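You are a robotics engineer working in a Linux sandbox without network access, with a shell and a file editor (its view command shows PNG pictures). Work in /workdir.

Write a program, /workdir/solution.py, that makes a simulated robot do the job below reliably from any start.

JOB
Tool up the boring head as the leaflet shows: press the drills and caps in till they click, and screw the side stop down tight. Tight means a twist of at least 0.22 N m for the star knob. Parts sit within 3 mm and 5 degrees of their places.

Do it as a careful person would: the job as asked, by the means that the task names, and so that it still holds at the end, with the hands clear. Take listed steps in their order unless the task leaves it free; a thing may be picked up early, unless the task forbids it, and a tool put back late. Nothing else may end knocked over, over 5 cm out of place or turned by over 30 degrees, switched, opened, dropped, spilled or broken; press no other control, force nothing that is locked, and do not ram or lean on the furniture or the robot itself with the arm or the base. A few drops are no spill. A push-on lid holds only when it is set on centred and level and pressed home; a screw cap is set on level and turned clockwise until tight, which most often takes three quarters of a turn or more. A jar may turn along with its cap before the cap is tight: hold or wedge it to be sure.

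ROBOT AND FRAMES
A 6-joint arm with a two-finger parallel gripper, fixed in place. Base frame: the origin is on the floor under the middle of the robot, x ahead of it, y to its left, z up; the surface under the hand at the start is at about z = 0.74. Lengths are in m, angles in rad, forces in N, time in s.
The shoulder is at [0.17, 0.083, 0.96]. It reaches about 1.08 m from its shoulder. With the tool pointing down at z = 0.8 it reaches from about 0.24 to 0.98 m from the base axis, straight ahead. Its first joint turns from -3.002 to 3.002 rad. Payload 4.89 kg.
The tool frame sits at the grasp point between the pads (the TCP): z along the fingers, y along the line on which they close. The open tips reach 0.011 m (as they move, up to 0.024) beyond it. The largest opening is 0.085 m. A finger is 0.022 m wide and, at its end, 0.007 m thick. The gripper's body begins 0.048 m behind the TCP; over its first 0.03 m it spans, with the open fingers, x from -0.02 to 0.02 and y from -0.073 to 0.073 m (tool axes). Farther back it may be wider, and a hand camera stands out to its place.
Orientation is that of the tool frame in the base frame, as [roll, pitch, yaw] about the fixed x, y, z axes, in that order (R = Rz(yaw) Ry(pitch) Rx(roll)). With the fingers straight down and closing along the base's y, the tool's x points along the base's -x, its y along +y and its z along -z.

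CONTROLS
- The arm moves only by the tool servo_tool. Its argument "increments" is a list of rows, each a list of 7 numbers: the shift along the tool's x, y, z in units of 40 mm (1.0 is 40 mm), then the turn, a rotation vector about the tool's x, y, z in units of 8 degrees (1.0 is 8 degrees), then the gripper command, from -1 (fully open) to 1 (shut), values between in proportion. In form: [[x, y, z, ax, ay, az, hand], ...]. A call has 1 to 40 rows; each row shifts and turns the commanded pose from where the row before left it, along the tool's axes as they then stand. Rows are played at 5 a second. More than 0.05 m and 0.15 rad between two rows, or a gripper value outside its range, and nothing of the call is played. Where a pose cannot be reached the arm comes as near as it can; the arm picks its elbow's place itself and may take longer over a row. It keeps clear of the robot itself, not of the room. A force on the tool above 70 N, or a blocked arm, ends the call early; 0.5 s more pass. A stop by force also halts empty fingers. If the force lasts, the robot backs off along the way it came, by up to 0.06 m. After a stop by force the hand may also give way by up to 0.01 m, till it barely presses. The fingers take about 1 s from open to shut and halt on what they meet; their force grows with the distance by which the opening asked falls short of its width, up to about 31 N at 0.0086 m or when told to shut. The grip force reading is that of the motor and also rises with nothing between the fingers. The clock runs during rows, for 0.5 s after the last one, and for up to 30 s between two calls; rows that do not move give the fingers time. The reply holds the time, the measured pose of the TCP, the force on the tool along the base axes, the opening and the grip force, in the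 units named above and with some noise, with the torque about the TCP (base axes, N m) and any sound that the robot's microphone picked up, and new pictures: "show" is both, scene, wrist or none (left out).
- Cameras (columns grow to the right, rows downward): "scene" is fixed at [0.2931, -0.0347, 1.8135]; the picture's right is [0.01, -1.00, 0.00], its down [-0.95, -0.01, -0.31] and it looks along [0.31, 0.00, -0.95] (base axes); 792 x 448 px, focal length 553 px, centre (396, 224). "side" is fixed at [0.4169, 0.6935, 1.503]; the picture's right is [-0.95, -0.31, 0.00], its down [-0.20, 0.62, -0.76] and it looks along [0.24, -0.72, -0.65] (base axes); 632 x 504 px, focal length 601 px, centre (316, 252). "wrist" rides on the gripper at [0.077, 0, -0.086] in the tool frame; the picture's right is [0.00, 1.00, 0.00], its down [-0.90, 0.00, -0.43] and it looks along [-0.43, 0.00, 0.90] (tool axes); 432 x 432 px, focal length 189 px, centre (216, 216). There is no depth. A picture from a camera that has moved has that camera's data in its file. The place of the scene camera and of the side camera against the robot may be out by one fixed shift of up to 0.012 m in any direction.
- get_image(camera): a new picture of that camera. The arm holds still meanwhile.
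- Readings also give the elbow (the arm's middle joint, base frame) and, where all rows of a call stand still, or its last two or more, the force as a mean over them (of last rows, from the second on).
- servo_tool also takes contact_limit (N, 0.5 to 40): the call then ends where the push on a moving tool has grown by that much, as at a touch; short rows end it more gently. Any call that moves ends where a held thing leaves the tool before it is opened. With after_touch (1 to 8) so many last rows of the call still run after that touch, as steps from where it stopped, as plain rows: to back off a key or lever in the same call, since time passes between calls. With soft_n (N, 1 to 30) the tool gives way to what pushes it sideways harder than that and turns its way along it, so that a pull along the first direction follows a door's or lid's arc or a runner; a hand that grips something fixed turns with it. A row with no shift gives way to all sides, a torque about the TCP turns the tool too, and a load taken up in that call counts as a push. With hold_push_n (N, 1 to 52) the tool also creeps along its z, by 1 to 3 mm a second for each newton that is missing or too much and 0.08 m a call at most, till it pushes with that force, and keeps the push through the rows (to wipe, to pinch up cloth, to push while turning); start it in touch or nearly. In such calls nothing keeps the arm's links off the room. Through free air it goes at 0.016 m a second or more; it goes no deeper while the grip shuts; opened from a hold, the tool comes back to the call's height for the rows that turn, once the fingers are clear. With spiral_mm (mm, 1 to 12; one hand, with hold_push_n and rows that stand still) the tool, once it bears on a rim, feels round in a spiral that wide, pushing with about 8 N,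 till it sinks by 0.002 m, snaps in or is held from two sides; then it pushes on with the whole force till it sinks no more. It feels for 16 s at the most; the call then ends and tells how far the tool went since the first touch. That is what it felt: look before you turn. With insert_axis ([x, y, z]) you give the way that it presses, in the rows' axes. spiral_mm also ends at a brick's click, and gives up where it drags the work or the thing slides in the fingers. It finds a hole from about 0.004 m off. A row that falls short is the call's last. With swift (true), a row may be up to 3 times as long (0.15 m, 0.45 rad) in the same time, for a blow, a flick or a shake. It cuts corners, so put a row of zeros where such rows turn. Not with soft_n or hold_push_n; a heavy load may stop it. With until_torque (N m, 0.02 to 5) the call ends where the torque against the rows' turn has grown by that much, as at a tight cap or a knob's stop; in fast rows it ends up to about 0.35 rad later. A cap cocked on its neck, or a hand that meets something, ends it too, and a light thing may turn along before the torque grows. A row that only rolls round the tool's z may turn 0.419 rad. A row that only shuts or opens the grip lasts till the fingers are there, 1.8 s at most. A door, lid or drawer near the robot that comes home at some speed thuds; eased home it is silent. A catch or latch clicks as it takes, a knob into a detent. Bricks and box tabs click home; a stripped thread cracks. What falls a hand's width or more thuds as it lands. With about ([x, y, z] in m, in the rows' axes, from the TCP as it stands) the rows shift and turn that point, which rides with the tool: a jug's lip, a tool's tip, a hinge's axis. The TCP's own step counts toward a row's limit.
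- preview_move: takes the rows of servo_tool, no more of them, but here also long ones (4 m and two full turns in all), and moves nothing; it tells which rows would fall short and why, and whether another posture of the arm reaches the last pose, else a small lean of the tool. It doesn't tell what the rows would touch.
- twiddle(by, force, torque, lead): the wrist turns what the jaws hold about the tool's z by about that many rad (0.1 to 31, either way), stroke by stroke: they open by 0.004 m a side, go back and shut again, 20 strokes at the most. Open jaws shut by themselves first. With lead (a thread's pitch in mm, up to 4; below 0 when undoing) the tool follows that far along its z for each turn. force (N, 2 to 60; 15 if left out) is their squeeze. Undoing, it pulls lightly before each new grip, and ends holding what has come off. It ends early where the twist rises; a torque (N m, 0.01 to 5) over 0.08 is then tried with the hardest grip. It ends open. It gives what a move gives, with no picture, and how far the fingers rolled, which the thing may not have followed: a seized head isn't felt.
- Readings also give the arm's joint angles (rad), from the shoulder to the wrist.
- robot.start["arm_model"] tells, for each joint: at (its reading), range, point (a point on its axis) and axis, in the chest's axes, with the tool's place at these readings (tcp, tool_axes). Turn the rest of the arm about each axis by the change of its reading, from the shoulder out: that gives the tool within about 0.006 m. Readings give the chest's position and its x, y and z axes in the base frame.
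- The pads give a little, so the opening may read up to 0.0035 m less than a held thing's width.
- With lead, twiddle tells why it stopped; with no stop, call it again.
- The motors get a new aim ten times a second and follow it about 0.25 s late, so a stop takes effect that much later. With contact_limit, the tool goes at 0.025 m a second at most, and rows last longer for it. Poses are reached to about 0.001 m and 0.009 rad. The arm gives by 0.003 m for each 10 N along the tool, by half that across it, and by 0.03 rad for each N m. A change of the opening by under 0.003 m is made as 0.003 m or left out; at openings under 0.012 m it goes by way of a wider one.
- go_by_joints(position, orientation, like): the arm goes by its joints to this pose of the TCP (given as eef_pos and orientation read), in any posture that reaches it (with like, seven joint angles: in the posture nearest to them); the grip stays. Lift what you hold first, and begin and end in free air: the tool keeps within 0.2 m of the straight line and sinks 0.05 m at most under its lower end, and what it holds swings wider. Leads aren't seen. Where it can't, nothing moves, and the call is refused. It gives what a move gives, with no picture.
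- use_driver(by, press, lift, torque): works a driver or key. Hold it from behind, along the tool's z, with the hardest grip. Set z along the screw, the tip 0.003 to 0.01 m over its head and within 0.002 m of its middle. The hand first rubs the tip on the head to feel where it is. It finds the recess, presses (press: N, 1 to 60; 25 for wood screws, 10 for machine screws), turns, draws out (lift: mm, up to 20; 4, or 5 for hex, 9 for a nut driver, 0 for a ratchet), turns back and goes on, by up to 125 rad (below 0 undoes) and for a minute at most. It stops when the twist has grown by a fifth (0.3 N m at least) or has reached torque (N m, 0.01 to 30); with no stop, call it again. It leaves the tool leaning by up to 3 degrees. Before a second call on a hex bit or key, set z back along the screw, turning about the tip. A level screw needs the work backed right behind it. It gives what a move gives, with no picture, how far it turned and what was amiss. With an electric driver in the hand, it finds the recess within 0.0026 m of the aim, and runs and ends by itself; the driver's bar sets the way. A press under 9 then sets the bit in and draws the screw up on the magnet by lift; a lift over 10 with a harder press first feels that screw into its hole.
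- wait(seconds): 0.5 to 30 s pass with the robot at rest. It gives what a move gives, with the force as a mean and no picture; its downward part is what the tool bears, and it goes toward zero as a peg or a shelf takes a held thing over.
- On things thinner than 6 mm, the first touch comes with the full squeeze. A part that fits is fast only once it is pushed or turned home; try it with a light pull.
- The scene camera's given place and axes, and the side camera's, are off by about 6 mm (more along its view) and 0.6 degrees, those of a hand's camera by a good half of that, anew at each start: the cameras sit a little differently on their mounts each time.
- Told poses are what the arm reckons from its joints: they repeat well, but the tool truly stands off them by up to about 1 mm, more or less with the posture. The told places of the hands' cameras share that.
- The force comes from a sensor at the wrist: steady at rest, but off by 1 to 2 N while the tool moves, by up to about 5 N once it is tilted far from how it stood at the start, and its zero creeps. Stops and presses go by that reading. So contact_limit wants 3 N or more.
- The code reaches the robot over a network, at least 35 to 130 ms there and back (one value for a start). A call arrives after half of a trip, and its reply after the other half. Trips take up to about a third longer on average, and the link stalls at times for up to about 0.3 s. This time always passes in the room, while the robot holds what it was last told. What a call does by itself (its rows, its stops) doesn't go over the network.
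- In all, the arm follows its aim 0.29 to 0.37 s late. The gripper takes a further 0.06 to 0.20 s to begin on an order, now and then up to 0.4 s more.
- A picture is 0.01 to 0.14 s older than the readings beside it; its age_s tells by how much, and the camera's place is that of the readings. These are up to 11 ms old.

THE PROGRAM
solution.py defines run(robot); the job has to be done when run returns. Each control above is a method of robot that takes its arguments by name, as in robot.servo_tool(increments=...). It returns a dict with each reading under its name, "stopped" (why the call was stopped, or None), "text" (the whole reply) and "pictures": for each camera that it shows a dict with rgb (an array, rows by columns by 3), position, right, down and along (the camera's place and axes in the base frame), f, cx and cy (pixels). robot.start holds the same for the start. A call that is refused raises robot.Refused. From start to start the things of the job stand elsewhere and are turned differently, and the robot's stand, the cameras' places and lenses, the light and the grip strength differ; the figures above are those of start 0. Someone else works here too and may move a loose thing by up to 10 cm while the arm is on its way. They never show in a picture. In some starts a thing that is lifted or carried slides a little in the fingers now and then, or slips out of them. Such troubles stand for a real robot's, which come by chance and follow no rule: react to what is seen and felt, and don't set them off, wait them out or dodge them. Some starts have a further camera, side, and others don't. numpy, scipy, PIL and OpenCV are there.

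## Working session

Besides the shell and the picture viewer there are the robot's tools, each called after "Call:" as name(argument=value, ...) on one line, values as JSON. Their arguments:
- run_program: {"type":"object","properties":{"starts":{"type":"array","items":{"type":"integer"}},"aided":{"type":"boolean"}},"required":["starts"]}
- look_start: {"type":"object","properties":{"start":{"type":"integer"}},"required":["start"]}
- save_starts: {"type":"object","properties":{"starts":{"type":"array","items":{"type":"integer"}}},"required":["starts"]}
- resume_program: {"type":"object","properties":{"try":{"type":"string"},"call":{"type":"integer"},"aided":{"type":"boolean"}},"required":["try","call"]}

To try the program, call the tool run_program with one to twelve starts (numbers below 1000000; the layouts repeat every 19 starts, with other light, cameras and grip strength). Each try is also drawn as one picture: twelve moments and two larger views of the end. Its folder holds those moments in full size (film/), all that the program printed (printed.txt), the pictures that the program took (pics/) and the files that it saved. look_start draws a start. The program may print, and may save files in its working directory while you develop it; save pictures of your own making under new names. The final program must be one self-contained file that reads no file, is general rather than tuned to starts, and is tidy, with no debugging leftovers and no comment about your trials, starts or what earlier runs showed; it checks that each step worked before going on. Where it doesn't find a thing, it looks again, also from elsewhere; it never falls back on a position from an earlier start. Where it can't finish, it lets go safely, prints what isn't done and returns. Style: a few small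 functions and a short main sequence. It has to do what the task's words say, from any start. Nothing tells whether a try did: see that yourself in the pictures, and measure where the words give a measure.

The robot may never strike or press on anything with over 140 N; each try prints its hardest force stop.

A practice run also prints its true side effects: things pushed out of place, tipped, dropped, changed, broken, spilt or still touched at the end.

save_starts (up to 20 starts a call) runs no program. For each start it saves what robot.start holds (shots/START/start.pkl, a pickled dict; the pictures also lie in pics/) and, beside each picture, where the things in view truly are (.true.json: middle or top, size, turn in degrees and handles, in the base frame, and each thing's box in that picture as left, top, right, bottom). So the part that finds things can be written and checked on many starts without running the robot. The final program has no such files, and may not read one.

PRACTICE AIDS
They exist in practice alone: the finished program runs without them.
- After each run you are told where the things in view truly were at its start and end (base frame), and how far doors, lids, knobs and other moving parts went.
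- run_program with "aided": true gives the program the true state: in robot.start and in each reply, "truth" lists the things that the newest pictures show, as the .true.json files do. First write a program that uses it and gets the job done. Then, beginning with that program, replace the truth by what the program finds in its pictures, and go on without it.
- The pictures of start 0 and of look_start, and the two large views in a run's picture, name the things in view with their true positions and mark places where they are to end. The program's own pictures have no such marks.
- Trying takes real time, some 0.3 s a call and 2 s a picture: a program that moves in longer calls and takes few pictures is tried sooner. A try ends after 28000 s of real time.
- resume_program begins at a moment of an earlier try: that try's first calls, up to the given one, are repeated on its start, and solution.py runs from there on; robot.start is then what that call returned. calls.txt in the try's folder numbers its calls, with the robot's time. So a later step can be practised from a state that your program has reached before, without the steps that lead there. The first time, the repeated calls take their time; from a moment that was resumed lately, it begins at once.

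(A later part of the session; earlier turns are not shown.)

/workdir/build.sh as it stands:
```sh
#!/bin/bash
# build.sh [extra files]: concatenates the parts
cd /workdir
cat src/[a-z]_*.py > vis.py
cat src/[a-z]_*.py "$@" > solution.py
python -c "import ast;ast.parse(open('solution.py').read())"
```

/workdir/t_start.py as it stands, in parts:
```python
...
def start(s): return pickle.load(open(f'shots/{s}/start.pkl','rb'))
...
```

Call:
run_program(starts=[300,301,302,303,304,305,306,307,308,309,310,311], aided=false)

```text
start 300: the program ran to its end; ended at 891 s after 299 calls; force stops 0; side effects: none; picture: runs/035_start300/film.png
truly, at the start (base frame, m): side stop middle [0.418, 0.804, 0.754], turned -4.0 degrees; thick black drill middle [0.428, 0.632, 0.786], turned -45.0 degrees; medium orange drill middle [0.814, 0.246, 0.786], turned -45.0 degrees; blanking cap middle [0.562, 0.642, 0.75], turned 43.0 degrees; thin orange drill middle [0.458, 0.603, 0.786], turned -45.0 degrees; thin black drill middle [0.874, 0.187, 0.786], turned -45.0 degrees; blanking cap middle [0.628, 0.263, 0.75], turned 12.0 degrees; medium black drill middle [0.369, 0.692, 0.786], turned -45.0 degrees; thick orange drill middle [0.844, 0.217, 0.786], turned -45.0 degrees; star knob middle [0.584, 0.354, 0.756], turned 96.0 degrees
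truly, at the end (base frame, m): side stop middle [0.717, 0.309, 0.812], turned -45.0 degrees; thick black drill middle [0.52, 0.506, 0.84], turned -48.0 degrees; medium orange drill middle [0.542, 0.483, 0.84], turned 30.0 degrees; blanking cap middle [0.565, 0.461, 0.817], turned 48.0 degrees; thin orange drill middle [0.587, 0.438, 0.84], turned -46.0 degrees; thin black drill middle [0.61, 0.415, 0.84], turned 47.0 degrees; blanking cap middle [0.633, 0.393, 0.817], turned -18.0 degrees; medium black drill middle [0.655, 0.37, 0.84], turned 3.0 degrees; thick orange drill middle [0.678, 0.347, 0.84], turned -44.0 degrees; star knob middle [0.722, 0.305, 0.832], turned -177.0 degrees; leaflet middle [0.887, 0.39, 0.873], turned -48.0 degrees
Try 1: the held thing left the tool.
Try 1: the held thing left the tool.
The head is tooled up.

start 301: the program ran to its end; ended at 887 s after 289 calls; force stops 0; side effects: none; picture: runs/035_start301/film.png
truly, at the start (base frame, m): side stop middle [0.72, 0.3, 0.754], turned 149.0 degrees; thick black drill middle [0.9, 0.344, 0.786], turned -90.0 degrees; medium orange drill middle [0.9, -0.202, 0.786], turned -90.0 degrees; blanking cap middle [0.97, 0.085, 0.75], turned -123.0 degrees; thin orange drill middle [0.9, 0.302, 0.786], turned -90.0 degrees; thin black drill middle [0.9, -0.286, 0.786], turned -90.0 degrees; blanking cap middle [0.978, 0.004, 0.75], turned -155.0 degrees; medium black drill middle [0.9, 0.428, 0.786], turned -90.0 degrees; thick orange drill middle [0.9, -0.244, 0.786], turned -90.0 degrees; star knob middle [0.65, -0.134, 0.756], turned 113.0 degrees
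truly, at the end (base frame, m): side stop middle [0.875, -0.089, 0.812], turned -90.0 degrees; thick black drill middle [0.875, 0.19, 0.84], turned 121.0 degrees; medium orange drill middle [0.875, 0.158, 0.84], turned -17.0 degrees; blanking cap middle [0.875, 0.03, 0.817], turned 3.0 degrees; thin orange drill middle [0.875, 0.094, 0.84], turned 150.0 degrees; thin black drill middle [0.875, 0.062, 0.84], turned -46.0 degrees; blanking cap middle [0.875, 0.126, 0.817], turned 12.0 degrees; medium black drill middle [0.875, -0.002, 0.84], turned 151.0 degrees; thick orange drill middle [0.875, -0.034, 0.84], turned -90.0 degrees; star knob middle [0.875, -0.097, 0.832], turned 6.0 degrees; leaflet middle [1.154, -0.146, 0.873], turned -103.0 degrees
The head is tooled up.

start 302: the program ran to its end; ended at 846 s after 286 calls; force stops 0; side effects: none; picture: runs/035_start302/film.png
truly, at the start (base frame, m): side stop middle [0.739, 0.398, 0.754], turned 125.0 degrees; thick black drill middle [0.9, 0.344, 0.786], turned -90.0 degrees; medium orange drill middle [0.9, -0.202, 0.786], turned -90.0 degrees; blanking cap middle [0.967, 0.245, 0.75], turned -169.0 degrees; thin orange drill middle [0.9, 0.302, 0.786], turned -90.0 degrees; thin black drill middle [0.9, -0.286, 0.786], turned -90.0 degrees; blanking cap middle [0.77, -0.249, 0.75], turned -98.0 degrees; medium black drill middle [0.9, 0.428, 0.786], turned -90.0 degrees; thick orange drill middle [0.9, -0.244, 0.786], turned -90.0 degrees; star knob middle [0.97, -0.352, 0.756], turned -56.0 degrees
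truly, at the end (base frame, m): side stop middle [0.875, -0.089, 0.812], turned -90.0 degrees; thick black drill middle [0.875, 0.19, 0.84], turned -90.0 degrees; medium orange drill middle [0.875, 0.158, 0.84], turned -16.0 degrees; blanking cap middle [0.875, 0.126, 0.817], turned -68.0 degrees; thin orange drill middle [0.875, 0.094, 0.84], turned -89.0 degrees; thin black drill middle [0.875, 0.062, 0.84], turned -45.0 degrees; blanking cap middle [0.875, 0.03, 0.817], turned -88.0 degrees; medium black drill middle [0.875, -0.002, 0.84], turned -13.0 degrees; thick orange drill middle [0.875, -0.034, 0.84], turned -89.0 degrees; star knob middle [0.874, -0.097, 0.832], turned -62.0 degrees; leaflet middle [1.16, -0.147, 0.873], turned -94.0 degrees
Try 1: the held thing left the tool.
The head is tooled up.

start 303: the program ran to its end; ended at 879 s after 281 calls; force stops 0; side effects: none; picture: runs/035_start303/film.png
truly, at the start (base frame, m): side stop middle [0.758, 0.076, 0.754], turned 8.0 degrees; thick black drill middle [0.9, 0.394, 0.786], turned -90.0 degrees; medium orange drill middle [0.9, -0.152, 0.786], turned -90.0 degrees; blanking cap middle [0.939, 0.444, 0.75], turned -115.0 degrees; thin orange drill middle [0.9, 0.352, 0.786], turned -90.0 degrees; thin black drill middle [0.9, -0.236, 0.786], turned -90.0 degrees; blanking cap middle [0.994, 0.12, 0.75], turned -11.0 degrees; medium black drill middle [0.9, 0.478, 0.786], turned -90.0 degrees; thick orange drill middle [0.9, -0.194, 0.786], turned -90.0 degrees; star knob middle [0.819, -0.041, 0.756], turned -115.0 degrees
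truly, at the end (base frame, m): side stop middle [0.875, -0.039, 0.812], turned -90.0 degrees; thick black drill middle [0.875, 0.24, 0.84], turned 120.0 degrees; medium orange drill middle [0.875, 0.208, 0.84], turned -166.0 degrees; blanking cap middle [0.875, 0.176, 0.817], turned 59.0 degrees; thin orange drill middle [0.875, 0.144, 0.84], turned 149.0 degrees; thin black drill middle [0.875, 0.112, 0.84], turned 179.0 degrees; blanking cap middle [0.875, 0.08, 0.817], turned 50.0 degrees; medium black drill middle [0.875, 0.048, 0.84], turned 134.0 degrees; thick orange drill middle [0.875, 0.016, 0.84], turned -150.0 degrees; star knob middle [0.874, -0.047, 0.832], turned -63.0 degrees; leaflet middle [1.169, -0.054, 0.873], turned -82.0 degrees
The head is tooled up.

start 304: the program ran to its end; ended at 794 s after 258 calls; force stops 1, the hardest at 70 N; side effects: none; picture: runs/035_start304/film.png
truly, at the start (base frame, m): side stop middle [0.539, -0.009, 0.754], turned -24.0 degrees; thick black drill middle [0.75, 0.244, 0.786], turned -90.0 degrees; medium orange drill middle [0.75, -0.302, 0.786], turned -90.0 degrees; blanking cap middle [0.764, 0.153, 0.75], turned 39.0 degrees; thin orange drill middle [0.75, 0.202, 0.786], turned -90.0 degrees; thin black drill middle [0.75, -0.386, 0.786], turned -90.0 degrees; blanking cap middle [0.611, -0.071, 0.75], turned 56.0 degrees; medium black drill middle [0.75, 0.328, 0.786], turned -90.0 degrees; thick orange drill middle [0.75, -0.344, 0.786], turned -90.0 degrees; star knob middle [0.574, -0.139, 0.756], turned 132.0 degrees
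truly, at the end (base frame, m): side stop middle [0.725, -0.189, 0.812], turned -90.0 degrees; thick black drill middle [0.725, 0.09, 0.84], turned -91.0 degrees; medium orange drill middle [0.725, 0.058, 0.84], turned 1.0 degrees; blanking cap middle [0.725, 0.026, 0.817], turned -161.0 degrees; thin orange drill middle [0.725, -0.006, 0.84], turned -90.0 degrees; thin black drill middle [0.725, -0.038, 0.84], turned 1.0 degrees; blanking cap middle [0.725, -0.07, 0.817], turned -23.0 degrees; medium black drill middle [0.725, -0.102, 0.84], turned -61.0 degrees; thick orange drill middle [0.725, -0.134, 0.84], turned -90.0 degrees; star knob middle [0.726, -0.195, 0.832], turned 155.0 degrees; leaflet middle [0.974, -0.254, 0.873], turned -105.0 degrees
Try 1: the second cap is not where it was.
The head is tooled up.

start 305: the program ran to its end; ended at 870 s after 274 calls; force stops 0; side effects: none; picture: runs/035_start305/film.png
truly, at the start (base frame, m): side stop middle [0.725, 0.116, 0.754], turned 30.0 degrees; thick black drill middle [0.9, 0.294, 0.786], turned -90.0 degrees; medium orange drill middle [0.9, -0.252, 0.786], turned -90.0 degrees; blanking cap middle [0.984, 0.267, 0.75], turned -115.0 degrees; thin orange drill middle [0.9, 0.252, 0.786], turned -90.0 degrees; thin black drill middle [0.9, -0.336, 0.786], turned -90.0 degrees; blanking cap middle [0.978, -0.006, 0.75], turned -123.0 degrees; medium black drill middle [0.9, 0.378, 0.786], turned -90.0 degrees; thick orange drill middle [0.9, -0.294, 0.786], turned -90.0 degrees; star knob middle [0.791, -0.392, 0.756], turned 76.0 degrees
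truly, at the end (base frame, m): side stop middle [0.875, -0.139, 0.812], turned -90.0 degrees; thick black drill middle [0.875, 0.14, 0.84], turned -91.0 degrees; medium orange drill middle [0.875, 0.108, 0.84], turned 179.0 degrees; blanking cap middle [0.875, 0.076, 0.817], turned 102.0 degrees; thin orange drill middle [0.875, 0.044, 0.84], turned -91.0 degrees; thin black drill middle [0.875, 0.012, 0.84], turned 179.0 degrees; blanking cap middle [0.875, -0.02, 0.817], turned 46.0 degrees; medium black drill middle [0.875, -0.052, 0.84], turned -15.0 degrees; thick orange drill middle [0.875, -0.084, 0.84], turned -166.0 degrees; star knob middle [0.875, -0.147, 0.832], turned 9.0 degrees; leaflet middle [1.173, -0.179, 0.873], turned -82.0 degrees
The head is tooled up.

start 306: the program ran to its end; ended at 730 s after 244 calls; force stops 0; side effects: none; picture: runs/035_start306/film.png
truly, at the start (base frame, m): side stop middle [0.646, 0.045, 0.754], turned -37.0 degrees; thick black drill middle [0.9, 0.294, 0.786], turned -90.0 degrees; medium orange drill middle [0.9, -0.252, 0.786], turned -90.0 degrees; blanking cap middle [0.783, 0.297, 0.75], turned 87.0 degrees; thin orange drill middle [0.9, 0.252, 0.786], turned -90.0 degrees; thin black drill middle [0.9, -0.336, 0.786], turned -90.0 degrees; blanking cap middle [0.819, -0.5, 0.75], turned -3.0 degrees; medium black drill middle [0.9, 0.378, 0.786], turned -90.0 degrees; thick orange drill middle [0.9, -0.294, 0.786], turned -90.0 degrees; star knob middle [0.99, -0.286, 0.756], turned 169.0 degrees
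truly, at the end (base frame, m): side stop middle [0.875, -0.139, 0.812], turned -90.0 degrees; thick black drill middle [0.875, 0.14, 0.84], turned -90.0 degrees; medium orange drill middle [0.875, 0.108, 0.84], turned -16.0 degrees; blanking cap middle [0.875, 0.076, 0.817], turned 157.0 degrees; thin orange drill middle [0.875, 0.044, 0.84], turned -89.0 degrees; thin black drill middle [0.875, 0.012, 0.84], turned -16.0 degrees; blanking cap middle [0.875, -0.02, 0.817], turned 150.0 degrees; medium black drill middle [0.875, -0.052, 0.84], turned -15.0 degrees; thick orange drill middle [0.875, -0.084, 0.84], turned -90.0 degrees; star knob middle [0.876, -0.146, 0.832], turned 81.0 degrees; leaflet middle [1.156, -0.189, 0.873], turned -91.0 degrees
The head is tooled up.

start 307: the program ran to its end; ended at 834 s after 277 calls; force stops 0; side effects: none; picture: runs/035_start307/film.png
truly, at the start (base frame, m): side stop middle [0.73, 0.318, 0.754], turned -168.0 degrees; thick black drill middle [0.9, 0.394, 0.786], turned -90.0 degrees; medium orange drill middle [0.9, -0.152, 0.786], turned -90.0 degrees; blanking cap middle [0.72, 0.115, 0.75], turned -63.0 degrees; thin orange drill middle [0.9, 0.352, 0.786], turned -90.0 degrees; thin black drill middle [0.9, -0.236, 0.786], turned -90.0 degrees; blanking cap middle [1.0, -0.002, 0.75], turned -80.0 degrees; medium black drill middle [0.9, 0.478, 0.786], turned -90.0 degrees; thick orange drill middle [0.9, -0.194, 0.786], turned -90.0 degrees; star knob middle [1.013, -0.157, 0.756], turned 13.0 degrees
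truly, at the end (base frame, m): side stop middle [0.875, -0.04, 0.812], turned -89.0 degrees; thick black drill middle [0.875, 0.24, 0.84], turned -89.0 degrees; medium orange drill middle [0.875, 0.208, 0.84], turned -166.0 degrees; blanking cap middle [0.875, 0.08, 0.817], turned -14.0 degrees; thin orange drill middle [0.875, 0.144, 0.84], turned -88.0 degrees; thin black drill middle [0.875, 0.112, 0.84], turned 51.0 degrees; blanking cap middle [0.875, 0.176, 0.817], turned -151.0 degrees; medium black drill middle [0.875, 0.048, 0.84], turned -32.0 degrees; thick orange drill middle [0.875, 0.016, 0.84], turned -150.0 degrees; star knob middle [0.875, -0.045, 0.832], turned -164.0 degrees; leaflet middle [1.169, -0.075, 0.873], turned -96.0 degrees
Try 1: the held thing left the tool.
Try 1: the held thing left the tool.
The head is tooled up.

start 308: the program ran to its end; ended at 769 s after 256 calls; force stops 0; side effects: none; picture: runs/035_start308/film.png
truly, at the start (base frame, m): side stop middle [0.868, -0.005, 0.754], turned -17.0 degrees; thick black drill middle [0.8, 0.294, 0.786], turned -90.0 degrees; medium orange drill middle [0.8, -0.252, 0.786], turned -90.0 degrees; blanking cap middle [0.884, 0.231, 0.75], turned -141.0 degrees; thin orange drill middle [0.8, 0.252, 0.786], turned -90.0 degrees; thin black drill middle [0.8, -0.336, 0.786], turned -90.0 degrees; blanking cap middle [0.675, -0.175, 0.75], turned 55.0 degrees; medium black drill middle [0.8, 0.378, 0.786], turned -90.0 degrees; thick orange drill middle [0.8, -0.294, 0.786], turned -90.0 degrees; star knob middle [0.892, -0.205, 0.756], turned 93.0 degrees
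truly, at the end (base frame, m): side stop middle [0.775, -0.139, 0.812], turned -90.0 degrees; thick black drill middle [0.775, 0.14, 0.84], turned -88.0 degrees; medium orange drill middle [0.775, 0.108, 0.84], turned -45.0 degrees; blanking cap middle [0.775, 0.076, 0.817], turned -125.0 degrees; thin orange drill middle [0.775, 0.044, 0.84], turned -91.0 degrees; thin black drill middle [0.775, 0.012, 0.84], turned 2.0 degrees; blanking cap middle [0.775, -0.02, 0.817], turned -18.0 degrees; medium black drill middle [0.775, -0.052, 0.84], turned -43.0 degrees; thick orange drill middle [0.775, -0.084, 0.84], turned -91.0 degrees; star knob middle [0.775, -0.147, 0.832], turned -20.0 degrees; leaflet middle [1.066, -0.209, 0.873], turned -94.0 degrees
The head is tooled up.

start 309: the program ran to its end; ended at 741 s after 256 calls; force stops 0; side effects: none; picture: runs/035_start309/film.png
truly, at the start (base frame, m): side stop middle [0.676, -0.017, 0.754], turned -79.0 degrees; thick black drill middle [0.8, 0.294, 0.786], turned -90.0 degrees; medium orange drill middle [0.8, -0.252, 0.786], turned -90.0 degrees; blanking cap middle [0.694, 0.277, 0.75], turned 128.0 degrees; thin orange drill middle [0.8, 0.252, 0.786], turned -90.0 degrees; thin black drill middle [0.8, -0.336, 0.786], turned -90.0 degrees; blanking cap middle [0.671, -0.339, 0.75], turned -178.0 degrees; medium black drill middle [0.8, 0.378, 0.786], turned -90.0 degrees; thick orange drill middle [0.8, -0.294, 0.786], turned -90.0 degrees; star knob middle [0.628, -0.252, 0.756], turned -158.0 degrees
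truly, at the end (base frame, m): side stop middle [0.775, -0.139, 0.812], turned -90.0 degrees; thick black drill middle [0.775, 0.14, 0.84], turned -90.0 degrees; medium orange drill middle [0.775, 0.108, 0.84], turned 0.0 degrees; blanking cap middle [0.775, 0.076, 0.817], turned -85.0 degrees; thin orange drill middle [0.775, 0.044, 0.84], turned -90.0 degrees; thin black drill middle [0.775, 0.012, 0.84], turned 0.0 degrees; blanking cap middle [0.775, -0.02, 0.817], turned -88.0 degrees; medium black drill middle [0.775, -0.052, 0.84], turned -60.0 degrees; thick orange drill middle [0.775, -0.084, 0.84], turned -89.0 degrees; star knob middle [0.776, -0.146, 0.832], turned 81.0 degrees; leaflet middle [1.028, -0.226, 0.873], turned -86.0 degrees
The head is tooled up.

start 310: the program ran to its end; ended at 1064 s after 348 calls; force stops 0; side effects: none; picture: runs/035_start310/film.png
truly, at the start (base frame, m): side stop middle [0.72, 0.139, 0.754], turned -138.0 degrees; thick black drill middle [0.85, 0.294, 0.786], turned -90.0 degrees; medium orange drill middle [0.85, -0.252, 0.786], turned -90.0 degrees; blanking cap middle [0.948, 0.09, 0.75], turned -107.0 degrees; thin orange drill middle [0.85, 0.252, 0.786], turned -90.0 degrees; thin black drill middle [0.85, -0.336, 0.786], turned -90.0 degrees; blanking cap middle [0.689, -0.016, 0.75], turned -178.0 degrees; medium black drill middle [0.85, 0.378, 0.786], turned -90.0 degrees; thick orange drill middle [0.85, -0.294, 0.786], turned -90.0 degrees; star knob middle [0.772, 0.04, 0.756], turned 8.0 degrees
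truly, at the end (base frame, m): side stop middle [0.825, -0.139, 0.812], turned -90.0 degrees; thick black drill middle [0.825, 0.14, 0.84], turned -91.0 degrees; medium orange drill middle [0.825, 0.108, 0.84], turned 0.0 degrees; blanking cap middle [0.825, -0.02, 0.817], turned -79.0 degrees; thin orange drill middle [0.825, 0.044, 0.84], turned -89.0 degrees; thin black drill middle [0.825, 0.012, 0.84], turned 0.0 degrees; blanking cap middle [0.825, 0.076, 0.817], turned 55.0 degrees; medium black drill middle [0.825, -0.052, 0.84], turned -61.0 degrees; thick orange drill middle [0.825, -0.084, 0.84], turned -90.0 degrees; star knob middle [0.825, -0.147, 0.832], turned 9.0 degrees; leaflet middle [1.009, -0.174, 0.873], turned -97.0 degrees
Try 1: the held thing left the tool.
Try 1: the held thing left the tool.
The head is tooled up.

start 311: the program ran to its end; ended at 806 s after 273 calls; force stops 0; side effects: none; picture: runs/035_start311/film.png
truly, at the start (base frame, m): side stop middle [0.743, 0.364, 0.754], turned -179.0 degrees; thick black drill middle [0.9, 0.394, 0.786], turned -90.0 degrees; medium orange drill middle [0.9, -0.152, 0.786], turned -90.0 degrees; blanking cap middle [0.784, 0.033, 0.75], turned -160.0 degrees; thin orange drill middle [0.9, 0.352, 0.786], turned -90.0 degrees; thin black drill middle [0.9, -0.236, 0.786], turned -90.0 degrees; blanking cap middle [0.771, -0.04, 0.75], turned -113.0 degrees; medium black drill middle [0.9, 0.478, 0.786], turned -90.0 degrees; thick orange drill middle [0.9, -0.194, 0.786], turned -90.0 degrees; star knob middle [0.995, 0.054, 0.756], turned 13.0 degrees
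truly, at the end (base frame, m): side stop middle [0.875, -0.04, 0.812], turned -90.0 degrees; thick black drill middle [0.875, 0.24, 0.84], turned -90.0 degrees; medium orange drill middle [0.875, 0.208, 0.84], turned 1.0 degrees; blanking cap middle [0.875, 0.176, 0.817], turned -93.0 degrees; thin orange drill middle [0.875, 0.144, 0.84], turned -91.0 degrees; thin black drill middle [0.875, 0.112, 0.84], turned 0.0 degrees; blanking cap middle [0.875, 0.08, 0.817], turned -105.0 degrees; medium black drill middle [0.875, 0.048, 0.84], turned -31.0 degrees; thick orange drill middle [0.875, 0.016, 0.84], turned -90.0 degrees; star knob middle [0.875, -0.045, 0.832], turned 156.0 degrees; leaflet middle [1.185, -0.05, 0.873], turned -88.0 degrees
The head is tooled up.
```

```bash
cd /workdir; ls runs/035_start304 runs/035_start304/film; cat runs/035_start304/printed.txt; grep -n -i "force\|stopped" runs/035_start304/calls.txt | head -20; sed -n 1,12p runs/035_start304/calls.txt
```

```text
runs/035_start304:
calls.txt
film
film.png
pics
printed.txt
solution.py

runs/035_start304/film:
00_0s.png
01_26s.png
02_87s.png
03_114s.png
04_147s.png
05_185s.png
06_248s.png
07_307s.png
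08_389s.png
09_483s.png
10_597s.png
11_794s.png
Try 1: the second cap is not where it was.
The head is tooled up.
1 3.3 s servo_tool
2 3.4 s get_image
3 11.1 s servo_tool
4 11.2 s get_image
5 14.6 s servo_tool
6 14.8 s get_image
7 18.4 s servo_tool
8 18.6 s get_image
9 22.2 s servo_tool
10 22.3 s get_image
11 25.8 s servo_tool
12 25.9 s get_image
```

View /workdir/runs/035_start304/film.png

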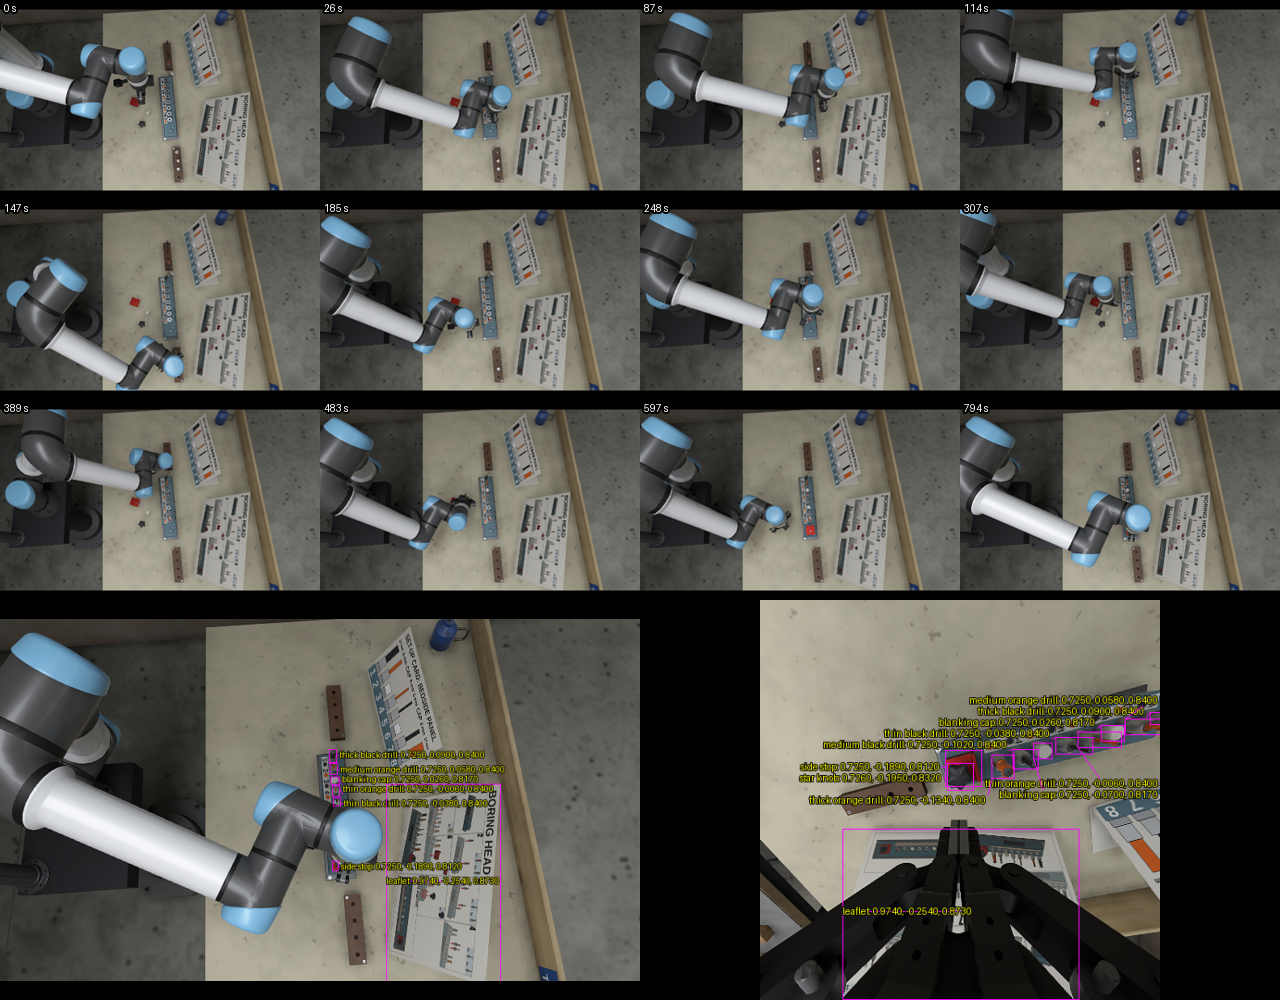

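```bash
cd /workdir && cp solution.py final_035.py && ./build.sh dev.py && awk '{printf "%s:%s:%s ", $1,$2,substr($4,1,3)}' runs/035_start304/calls.txt | fold -w 200; echo; ls runs/035_start304/pics | wc -l
```

```text
1:3.3:ser 2:3.4:get 3:11.1:ser 4:11.2:get 5:14.6:ser 6:14.8:get 7:18.4:ser 8:18.6:get 9:22.2:ser 10:22.3:get 11:25.8:ser 12:25.9:get 13:30.3:ser 14:30.4:get 15:37.4:ser 16:37.5:get 17:40.4:ser 18:40.5
:get 19:45.8:ser 20:46.0:get 21:48.8:ser 22:48.9:get 23:81.9:ser 24:82.0:get 25:84.9:ser 26:85.0:get 27:86.8:ser 28:86.9:get 29:89.8:ser 30:89.9:get 31:94.0:ser 32:94.1:get 33:97.8:ser 34:99.3:ser 35:
101.2:ser 36:103.5:ser 37:108.5:ser 38:112.4:ser 39:114.2:ser 40:121.9:ser 41:122.8:ser 42:123.8:ser 43:125.6:ser 44:126.9:ser 45:128.5:ser 46:129.7:ser 47:131.8:ser 48:132.8:ser 49:138.7:ser 50:138.8
:get 51:142.5:ser 52:143.8:ser 53:144.8:ser 54:147.1:ser 55:150.8:ser 56:153.3:ser 57:155.3:ser 58:159.2:ser 59:161.4:ser 60:163.2:ser 61:164.3:ser 62:165.7:ser 63:166.9:ser 64:169.0:ser 65:169.9:ser 
66:173.3:ser 67:173.4:get 68:177.0:ser 69:178.6:ser 70:179.5:ser 71:181.9:ser 72:185.2:ser 73:186.8:ser 74:187.7:ser 75:191.7:ser 76:194.8:ser 77:198.7:ser 78:200.9:ser 79:202.7:ser 80:203.9:ser 81:20
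5.4:ser 82:206.6:ser 83:208.7:ser 84:209.6:ser 85:213.5:ser 86:213.6:get 87:217.3:ser 88:218.8:ser 89:219.8:ser 90:222.2:ser 91:227.7:ser 92:233.3:ser 93:234.8:ser 94:238.7:ser 95:241.0:ser 96:242.1:s
er 97:243.3:ser 98:244.9:ser 99:246.0:ser 100:248.1:ser 101:249.1:ser 102:252.9:ser 103:253.0:get 104:256.7:ser 105:258.2:ser 106:259.2:ser 107:261.5:ser 108:267.1:ser 109:271.0:ser 110:273.3:ser 111:
274.4:ser 112:275.6:ser 113:277.1:ser 114:278.3:ser 115:280.5:ser 116:281.4:ser 117:286.8:ser 118:286.9:get 119:290.6:ser 120:292.1:ser 121:293.1:ser 122:295.5:ser 123:299.6:ser 124:306.7:ser 125:308.
4:ser 126:312.3:ser 127:314.6:ser 128:315.9:ser 129:317.1:ser 130:318.5:ser 131:319.6:ser 132:321.8:ser 133:322.8:ser 134:326.1:ser 135:326.2:get 136:329.3:ser 137:329.4:get 138:348.6:ser 139:348.7:ge
t 140:351.5:ser 141:353.1:ser 142:354.0:ser 143:358.9:ser 144:361.4:ser 145:363.5:ser 146:364.5:ser 147:366.6:ser 148:367.8:ser 149:368.9:ser 150:373.7:ser 151:373.8:get 152:377.6:ser 153:377.8:get 15
4:386.0:ser 155:386.1:get 156:389.1:ser 157:390.7:ser 158:391.6:ser 159:397.8:ser 160:401.1:ser 161:403.2:ser 162:404.3:ser 163:405.5:ser 164:408.6:ser 165:408.8:get 166:411.1:ser 167:412.7:ser 168:41
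3.6:ser 169:416.0:ser 170:421.3:ser 171:425.2:ser 172:427.5:ser 173:428.8:ser 174:430.0:ser 175:431.6:ser 176:432.7:ser 177:434.8:ser 178:435.7:ser 179:440.8:ser 180:440.9:get 181:448.5:ser 182:448.7:
get 183:456.7:ser 184:456.8:get 185:458.2:ser 186:460.6:ser 187:460.7:get 188:464.1:ser 189:464.2:get 190:469.4:ser 191:469.5:get 192:477.3:ser 193:477.4:get 194:480.4:ser 195:481.7:ser 196:482.7:ser 
197:490.7:ser 198:496.5:ser 199:498.6:ser 200:500.8:ser 201:502.0:ser 202:506.2:ser 203:506.3:get 204:508.7:ser 205:510.3:ser 206:511.4:ser 207:513.8:ser 208:519.9:ser 209:523.8:ser 210:526.1:ser 211:
527.5:ser 212:528.6:ser 213:530.0:ser 214:531.2:ser 215:533.3:ser 216:534.2:ser 217:538.0:ser 218:538.1:get 219:546.5:ser 220:546.6:get 221:551.5:ser 222:551.6:get 223:554.3:ser 224:556.5:ser 225:557.
5:ser 226:560.9:ser 227:566.5:ser 228:568.2:ser 229:572.1:ser 230:574.9:ser 231:576.3:ser 232:577.5:ser 233:577.6:get 234:582.3:ser 235:582.4:get 236:588.4:ser 237:588.5:get 238:593.5:ser 239:593.6:ge
t 240:596.6:ser 241:598.2:ser 242:599.1:ser 243:603.8:ser 244:606.9:ser 245:609.2:ser 246:610.4:ser 247:611.3:ser 248:680.4:twi 249:681.3:ser 250:748.9:twi 251:749.8:ser 252:785.7:twi 253:786.9:ser 25
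4:788.6:ser 255:790.0:ser 256:791.7:ser 257:792.7:ser 258:794.0:ser 
92
```

Call:
run_program(starts=[304,312,313,314,315,316,317,318], aided=true)

```text
start 304: the program ran to its end; ended at 765 s after 246 calls; force stops 0; side effects: none; picture: runs/036_start304/film.png
truly, at the start (base frame, m): side stop middle [0.539, -0.009, 0.754], turned -24.0 degrees; thick black drill middle [0.75, 0.244, 0.786], turned -90.0 degrees; medium orange drill middle [0.75, -0.302, 0.786], turned -90.0 degrees; blanking cap middle [0.764, 0.153, 0.75], turned 39.0 degrees; thin orange drill middle [0.75, 0.202, 0.786], turned -90.0 degrees; thin black drill middle [0.75, -0.386, 0.786], turned -90.0 degrees; blanking cap middle [0.611, -0.071, 0.75], turned 56.0 degrees; medium black drill middle [0.75, 0.328, 0.786], turned -90.0 degrees; thick orange drill middle [0.75, -0.344, 0.786], turned -90.0 degrees; star knob middle [0.574, -0.139, 0.756], turned 132.0 degrees
truly, at the end (base frame, m): side stop middle [0.725, -0.189, 0.812], turned -90.0 degrees; thick black drill middle [0.725, 0.09, 0.84], turned 120.0 degrees; medium orange drill middle [0.725, 0.058, 0.84], turned 0.0 degrees; blanking cap middle [0.725, 0.026, 0.817], turned -27.0 degrees; thin orange drill middle [0.725, -0.006, 0.84], turned 150.0 degrees; thin black drill middle [0.725, -0.038, 0.84], turned -90.0 degrees; blanking cap middle [0.725, -0.07, 0.817], turned -29.0 degrees; medium black drill middle [0.725, -0.102, 0.84], turned 134.0 degrees; thick orange drill middle [0.725, -0.134, 0.84], turned -90.0 degrees; star knob middle [0.725, -0.197, 0.832], turned 10.0 degrees; leaflet middle [0.974, -0.254, 0.873], turned -105.0 degrees
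The head is tooled up.

start 312: the program ran to its end; ended at 724 s after 238 calls; force stops 0; side effects: none; picture: runs/036_start312/film.png
truly, at the start (base frame, m): side stop middle [0.667, 0.27, 0.754], turned 78.0 degrees; thick black drill middle [0.8, 0.344, 0.786], turned -90.0 degrees; medium orange drill middle [0.8, -0.202, 0.786], turned -90.0 degrees; blanking cap middle [0.7, 0.104, 0.75], turned -8.0 degrees; thin orange drill middle [0.8, 0.302, 0.786], turned -90.0 degrees; thin black drill middle [0.8, -0.286, 0.786], turned -90.0 degrees; blanking cap middle [0.694, -0.163, 0.75], turned 119.0 degrees; medium black drill middle [0.8, 0.428, 0.786], turned -90.0 degrees; thick orange drill middle [0.8, -0.244, 0.786], turned -90.0 degrees; star knob middle [0.843, -0.024, 0.756], turned 17.0 degrees
truly, at the end (base frame, m): side stop middle [0.775, -0.089, 0.812], turned -90.0 degrees; thick black drill middle [0.775, 0.19, 0.84], turned 135.0 degrees; medium orange drill middle [0.775, 0.158, 0.84], turned -44.0 degrees; blanking cap middle [0.775, 0.126, 0.817], turned -46.0 degrees; thin orange drill middle [0.775, 0.094, 0.84], turned 151.0 degrees; thin black drill middle [0.775, 0.062, 0.84], turned 0.0 degrees; blanking cap middle [0.775, 0.03, 0.817], turned -90.0 degrees; medium black drill middle [0.775, -0.002, 0.84], turned 135.0 degrees; thick orange drill middle [0.775, -0.034, 0.84], turned -90.0 degrees; star knob middle [0.776, -0.095, 0.832], turned 155.0 degrees; leaflet middle [1.01, -0.119, 0.873], turned -87.0 degrees
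The head is tooled up.

start 313: the program ran to its end; ended at 998 s after 338 calls; force stops 0; side effects: none; picture: runs/036_start313/film.png
truly, at the start (base frame, m): side stop middle [1.032, 0.3, 0.754], turned -6.0 degrees; thick black drill middle [0.95, 0.244, 0.786], turned -90.0 degrees; medium orange drill middle [0.95, -0.302, 0.786], turned -90.0 degrees; blanking cap middle [0.801, 0.149, 0.75], turned 38.0 degrees; thin orange drill middle [0.95, 0.202, 0.786], turned -90.0 degrees; thin black drill middle [0.95, -0.386, 0.786], turned -90.0 degrees; blanking cap middle [0.841, -0.172, 0.75], turned 27.0 degrees; medium black drill middle [0.95, 0.328, 0.786], turned -90.0 degrees; thick orange drill middle [0.95, -0.344, 0.786], turned -90.0 degrees; star knob middle [0.87, -0.039, 0.756], turned -166.0 degrees
truly, at the end (base frame, m): side stop middle [0.925, -0.189, 0.812], turned -90.0 degrees; thick black drill middle [0.925, 0.09, 0.84], turned -89.0 degrees; medium orange drill middle [0.925, 0.058, 0.84], turned -27.0 degrees; blanking cap middle [0.925, 0.026, 0.817], turned 123.0 degrees; thin orange drill middle [0.925, -0.006, 0.84], turned -89.0 degrees; thin black drill middle [0.925, -0.038, 0.84], turned 17.0 degrees; blanking cap middle [0.925, -0.07, 0.817], turned 33.0 degrees; medium black drill middle [0.925, -0.102, 0.84], turned -31.0 degrees; thick orange drill middle [0.925, -0.134, 0.84], turned -90.0 degrees; star knob middle [0.924, -0.195, 0.832], turned -135.0 degrees; leaflet middle [1.158, -0.295, 0.873], turned -100.0 degrees
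Try 1: the first cap is not where it was.
Try 2: the held thing left the tool.
Try 1: the held thing left the tool.
The head is tooled up.

start 314: the program ran to its end; ended at 1024 s after 340 calls; force stops 0; side effects: none; picture: runs/036_start314/film.png
truly, at the start (base frame, m): side stop middle [0.801, 0.415, 0.754], turned -15.0 degrees; thick black drill middle [0.8, 0.244, 0.786], turned -90.0 degrees; medium orange drill middle [0.8, -0.302, 0.786], turned -90.0 degrees; blanking cap middle [0.878, -0.066, 0.75], turned -153.0 degrees; thin orange drill middle [0.8, 0.202, 0.786], turned -90.0 degrees; thin black drill middle [0.8, -0.386, 0.786], turned -90.0 degrees; blanking cap middle [0.604, -0.148, 0.75], turned 138.0 degrees; medium black drill middle [0.8, 0.328, 0.786], turned -90.0 degrees; thick orange drill middle [0.8, -0.344, 0.786], turned -90.0 degrees; star knob middle [0.824, -0.533, 0.756], turned -20.0 degrees
truly, at the end (base frame, m): side stop middle [0.775, -0.189, 0.812], turned -90.0 degrees; thick black drill middle [0.775, 0.09, 0.84], turned 120.0 degrees; medium orange drill middle [0.775, 0.058, 0.84], turned -15.0 degrees; blanking cap middle [0.775, 0.026, 0.817], turned -49.0 degrees; thin orange drill middle [0.775, -0.006, 0.84], turned 152.0 degrees; thin black drill middle [0.775, -0.038, 0.84], turned -90.0 degrees; blanking cap middle [0.775, -0.07, 0.817], turned 58.0 degrees; medium black drill middle [0.775, -0.102, 0.84], turned 150.0 degrees; thick orange drill middle [0.775, -0.134, 0.84], turned 11.0 degrees; star knob middle [0.774, -0.197, 0.832], turned -61.0 degrees; leaflet middle [1.046, -0.268, 0.873], turned -98.0 degrees
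Try 1: the thick orange drill has slipped.
Try 1: the held thing left the tool.
Try 1: the held thing left the tool.
The head is tooled up.

start 315: the program ran to its end; ended at 926 s after 323 calls; force stops 0; side effects: none; picture: runs/036_start315/film.png
truly, at the start (base frame, m): side stop middle [0.562, 0.024, 0.754], turned -7.0 degrees; thick black drill middle [0.8, 0.294, 0.786], turned -90.0 degrees; medium orange drill middle [0.8, -0.252, 0.786], turned -90.0 degrees; blanking cap middle [0.9, 0.42, 0.75], turned 152.0 degrees; thin orange drill middle [0.8, 0.252, 0.786], turned -90.0 degrees; thin black drill middle [0.8, -0.336, 0.786], turned -90.0 degrees; blanking cap middle [0.83, -0.208, 0.75], turned 82.0 degrees; medium black drill middle [0.8, 0.378, 0.786], turned -90.0 degrees; thick orange drill middle [0.8, -0.294, 0.786], turned -90.0 degrees; star knob middle [0.894, -0.245, 0.756], turned 87.0 degrees
truly, at the end (base frame, m): side stop middle [0.775, -0.139, 0.812], turned -90.0 degrees; thick black drill middle [0.775, 0.14, 0.84], turned 137.0 degrees; medium orange drill middle [0.775, 0.108, 0.84], turned 2.0 degrees; blanking cap middle [0.775, 0.076, 0.817], turned -136.0 degrees; thin orange drill middle [0.775, 0.044, 0.84], turned 150.0 degrees; thin black drill middle [0.775, 0.012, 0.84], turned -44.0 degrees; blanking cap middle [0.775, -0.02, 0.817], turned -78.0 degrees; medium black drill middle [0.775, -0.052, 0.84], turned 128.0 degrees; thick orange drill middle [0.775, -0.084, 0.84], turned 146.0 degrees; star knob middle [0.776, -0.147, 0.832], turned 24.0 degrees; leaflet middle [1.048, -0.154, 0.873], turned -94.0 degrees
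Try 1: the held thing left the tool.
Try 1: the held thing left the tool.
Try 2: the medium black drill has slipped.
The head is tooled up.

start 316: the program ran to its end; ended at 950 s after 293 calls; force stops 0; side effects: none; picture: runs/036_start316/film.png
truly, at the start (base frame, m): side stop middle [0.614, 0.448, 0.754], turned 95.0 degrees; thick black drill middle [0.85, 0.394, 0.786], turned -90.0 degrees; medium orange drill middle [0.85, -0.152, 0.786], turned -90.0 degrees; blanking cap middle [0.935, 0.38, 0.75], turned 42.0 degrees; thin orange drill middle [0.85, 0.352, 0.786], turned -90.0 degrees; thin black drill middle [0.85, -0.236, 0.786], turned -90.0 degrees; blanking cap middle [0.741, 0.021, 0.75], turned 127.0 degrees; medium black drill middle [0.85, 0.478, 0.786], turned -90.0 degrees; thick orange drill middle [0.85, -0.194, 0.786], turned -90.0 degrees; star knob middle [0.716, 0.125, 0.756], turned 172.0 degrees
truly, at the end (base frame, m): side stop middle [0.825, -0.039, 0.812], turned -90.0 degrees; thick black drill middle [0.825, 0.24, 0.84], turned 135.0 degrees; medium orange drill middle [0.825, 0.208, 0.84], turned 0.0 degrees; blanking cap middle [0.825, 0.176, 0.817], turned 11.0 degrees; thin orange drill middle [0.825, 0.144, 0.84], turned 166.0 degrees; thin black drill middle [0.825, 0.112, 0.84], turned 0.0 degrees; blanking cap middle [0.825, 0.08, 0.817], turned -54.0 degrees; medium black drill middle [0.825, 0.048, 0.84], turned 134.0 degrees; thick orange drill middle [0.825, 0.016, 0.84], turned -90.0 degrees; star knob middle [0.824, -0.045, 0.832], turned -139.0 degrees; leaflet middle [1.018, -0.18, 0.873], turned -96.0 degrees
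Try 1: the second cap has slipped.
The head is tooled up.

start 317: the program ran to its end; ended at 886 s after 285 calls; force stops 0; side effects: none; picture: runs/036_start317/film.png
truly, at the start (base frame, m): side stop middle [0.584, 0.459, 0.754], turned -117.0 degrees; thick black drill middle [0.8, 0.394, 0.786], turned -90.0 degrees; medium orange drill middle [0.8, -0.152, 0.786], turned -90.0 degrees; blanking cap middle [0.874, 0.137, 0.75], turned 13.0 degrees; thin orange drill middle [0.8, 0.352, 0.786], turned -90.0 degrees; thin black drill middle [0.8, -0.236, 0.786], turned -90.0 degrees; blanking cap middle [0.865, 0.051, 0.75], turned -121.0 degrees; medium black drill middle [0.8, 0.478, 0.786], turned -90.0 degrees; thick orange drill middle [0.8, -0.194, 0.786], turned -90.0 degrees; star knob middle [0.717, 0.018, 0.756], turned 167.0 degrees
truly, at the end (base frame, m): side stop middle [0.775, -0.039, 0.812], turned -90.0 degrees; thick black drill middle [0.775, 0.24, 0.84], turned -89.0 degrees; medium orange drill middle [0.775, 0.208, 0.84], turned -15.0 degrees; blanking cap middle [0.775, 0.08, 0.817], turned -105.0 degrees; thin orange drill middle [0.775, 0.144, 0.84], turned -90.0 degrees; thin black drill middle [0.775, 0.112, 0.84], turned -15.0 degrees; blanking cap middle [0.775, 0.176, 0.817], turned -167.0 degrees; medium black drill middle [0.775, 0.048, 0.84], turned -44.0 degrees; thick orange drill middle [0.775, 0.016, 0.84], turned -89.0 degrees; star knob middle [0.776, -0.046, 0.832], turned 83.0 degrees; leaflet middle [1.034, -0.05, 0.873], turned -85.0 degrees
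The head is tooled up.

start 318: the program ran to its end; ended at 733 s after 238 calls; force stops 0; side effects: none; picture: runs/036_start318/film.png
truly, at the start (base frame, m): side stop middle [0.834, 0.134, 0.754], turned 170.0 degrees; thick black drill middle [0.75, 0.394, 0.786], turned -90.0 degrees; medium orange drill middle [0.75, -0.152, 0.786], turned -90.0 degrees; blanking cap middle [0.856, 0.364, 0.75], turned -39.0 degrees; thin orange drill middle [0.75, 0.352, 0.786], turned -90.0 degrees; thin black drill middle [0.75, -0.236, 0.786], turned -90.0 degrees; blanking cap middle [0.826, -0.187, 0.75], turned -14.0 degrees; medium black drill middle [0.75, 0.478, 0.786], turned -90.0 degrees; thick orange drill middle [0.75, -0.194, 0.786], turned -90.0 degrees; star knob middle [0.669, 0.142, 0.756], turned 47.0 degrees
truly, at the end (base frame, m): side stop middle [0.725, -0.039, 0.812], turned -90.0 degrees; thick black drill middle [0.725, 0.24, 0.84], turned 134.0 degrees; medium orange drill middle [0.725, 0.208, 0.84], turned -165.0 degrees; blanking cap middle [0.725, 0.176, 0.817], turned 74.0 degrees; thin orange drill middle [0.725, 0.144, 0.84], turned 166.0 degrees; thin black drill middle [0.725, 0.112, 0.84], turned -166.0 degrees; blanking cap middle [0.725, 0.08, 0.817], turned -73.0 degrees; medium black drill middle [0.725, 0.048, 0.84], turned 134.0 degrees; thick orange drill middle [0.725, 0.016, 0.84], turned -150.0 degrees; star knob middle [0.726, -0.046, 0.832], turned 89.0 degrees; leaflet middle [1.017, -0.048, 0.873], turned -90.0 degrees
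The head is tooled up.
```

```bash
cd /workdir; cat > solution.py <<'EOF'
def run(robot):
    print(robot.start["stopped"], "|", robot.start["text"][:1500])
EOF
grep -h -A1 "twidd" runs/036_start304/dev.txt | cut -c1-420
```

```text
  236 twidd n=0 {'by': 31, 'force': 15, 'torque': 0.3, 'lead': 1.25} t=649 p=[0.7242, -0.1984, 0.8618] err=[-0.3, -2.5, -1.5] a=1.045 gap=54.0 F=[-1, 0, 1]  
      TEXT fingers rolled: 16.755 | strokes: 6
--
  238 twidd n=0 {'by': 31, 'force': 15, 'torque': 0.3, 'lead': 1.25} t=718 p=[0.7248, -0.1953, 0.8626] err=[0.3, 0.6, -0.7] a=0.013 gap=54.0 F=[0, 1, 0]  
      TEXT fingers rolled: 15.708 | strokes: 6
--
  240 twidd n=0 {'by': 31, 'force': 15, 'torque': 0.3, 'lead': 1.25} t=757 p=[0.7246, -0.1957, 0.8639] err=[0.1, 0.2, 0.6] a=1.990 gap=53.5 F=[-1, 0, 0] the twist at the wrist rose to the torque asked for 
      TEXT fingers rolled: 5.131 | strokes: 4 | stopped: the twist at the wrist rose to the torque asked for
```

Call:
resume_program(try="035_start304", call=252)

```text
start 304: the program ran to its end; ended at 786 s after 0 calls; force stops 1, the hardest at 70 N; side effects: none; picture: runs/037_start304/film.png
truly, at the start (base frame, m): side stop middle [0.539, -0.009, 0.754], turned -24.0 degrees; thick black drill middle [0.75, 0.244, 0.786], turned -90.0 degrees; medium orange drill middle [0.75, -0.302, 0.786], turned -90.0 degrees; blanking cap middle [0.764, 0.153, 0.75], turned 39.0 degrees; thin orange drill middle [0.75, 0.202, 0.786], turned -90.0 degrees; thin black drill middle [0.75, -0.386, 0.786], turned -90.0 degrees; blanking cap middle [0.611, -0.071, 0.75], turned 56.0 degrees; medium black drill middle [0.75, 0.328, 0.786], turned -90.0 degrees; thick orange drill middle [0.75, -0.344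, 0.786], turned -90.0 degrees; star knob middle [0.574, -0.139, 0.756], turned 132.0 degrees
truly, at the end (base frame, m): side stop middle [0.725, -0.189, 0.812], turned -90.0 degrees; thick black drill middle [0.725, 0.09, 0.84], turned -91.0 degrees; medium orange drill middle [0.725, 0.058, 0.84], turned 1.0 degrees; blanking cap middle [0.725, 0.026, 0.817], turned -161.0 degrees; thin orange drill middle [0.725, -0.006, 0.84], turned -90.0 degrees; thin black drill middle [0.725, -0.038, 0.84], turned 1.0 degrees; blanking cap middle [0.725, -0.07, 0.817], turned -23.0 degrees; medium black drill middle [0.725, -0.102, 0.84], turned -61.0 degrees; thick orange drill middle [0.725, -0.134, 0.84], turned -90.0 degrees; star knob middle [0.726, -0.195, 0.832], turned 155.0 degrees; leaflet middle [0.974, -0.254, 0.873], turned -105.0 degrees
the twist at the wrist rose to the torque asked for | time: 785.7
eef_pos: [0.7257, -0.1952, 0.8632]
orientation: [-3.138, -0.002, 2.716]
wrist_force: [-0.8, 0.4, 0.6]
mean force: [-0.56, 0.38, 0.65]
moment: [-0.05, -0.09, 0.0]
finger_gap: 0.054
grip_force: 0.0
joint angles: [-0.478, 0.614, 0.0, 1.497, 2.11, 1.576, -0.052]
elbow: [0.281, -0.107, 1.307]
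chest position: [0.0001, -0.0, 0.96]
chest axes: [[1.0, 0.0, 0.0], [0.0, 1.0, 0.0], [0.0, 0.0, 1.0]]
stops so far: 1, the hardest at 70 N
fingers rolled: 3.526
strokes: 4
stopped: the twist at the wrist rose to the torque asked for
```

```bash
cd /workdir && cat solution.py && md5sum final_035.py && ls runs | tail -5
```

```text
def run(robot):
    print(robot.start["stopped"], "|", robot.start["text"][:1500])
b7aacfe906b984a0a69ba55fd3358e8c  final_035.py
036_start315
036_start316
036_start317
036_start318
037_start304
```

Call:
resume_program(try="035_start304", call=247)

```text
start 304: the program ran to its end; ended at 611 s after 0 calls; force stops 1, the hardest at 70 N; side effects: none; picture: runs/038_start304/film.png
truly, at the start (base frame, m): side stop middle [0.539, -0.009, 0.754], turned -24.0 degrees; thick black drill middle [0.75, 0.244, 0.786], turned -90.0 degrees; medium orange drill middle [0.75, -0.302, 0.786], turned -90.0 degrees; blanking cap middle [0.764, 0.153, 0.75], turned 39.0 degrees; thin orange drill middle [0.75, 0.202, 0.786], turned -90.0 degrees; thin black drill middle [0.75, -0.386, 0.786], turned -90.0 degrees; blanking cap middle [0.611, -0.071, 0.75], turned 56.0 degrees; medium black drill middle [0.75, 0.328, 0.786], turned -90.0 degrees; thick orange drill middle [0.75, -0.344, 0.786], turned -90.0 degrees; star knob middle [0.574, -0.139, 0.756], turned 132.0 degrees
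truly, at the end (base frame, m): side stop middle [0.725, -0.189, 0.812], turned -90.0 degrees; thick black drill middle [0.725, 0.09, 0.84], turned -91.0 degrees; medium orange drill middle [0.725, 0.058, 0.84], turned 1.0 degrees; blanking cap middle [0.725, 0.026, 0.817], turned -161.0 degrees; thin orange drill middle [0.725, -0.006, 0.84], turned -90.0 degrees; thin black drill middle [0.725, -0.038, 0.84], turned 1.0 degrees; blanking cap middle [0.725, -0.07, 0.817], turned -23.0 degrees; medium black drill middle [0.725, -0.102, 0.84], turned -61.0 degrees; thick orange drill middle [0.725, -0.134, 0.84], turned -90.0 degrees; star knob middle [0.725, -0.195, 0.839], turned 162.0 degrees; leaflet middle [0.974, -0.254, 0.873], turned -105.0 degrees
None | time: 611.3
eef_pos: [0.7252, -0.1948, 0.8629]
orientation: [3.14, -0.005, 2.822]
wrist_force: [-0.3, 0.5, 0.7]
moment: [-0.06, -0.04, -0.02]
finger_gap: 0.0447
grip_force: 0.1
joint angles: [-0.48, 0.614, 0.0, 1.496, 2.105, 1.569, -0.161]
elbow: [0.281, -0.1071, 1.3071]
joints allow a turn about the tool's z of: [3.142, -2.793]
chest position: [0.0001, -0.0, 0.96]
chest axes: [[1.0, 0.0, 0.0], [0.0, 1.0, 0.0], [0.0, 0.0, 1.0]]
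stops so far: 1, the hardest at 70 N
```

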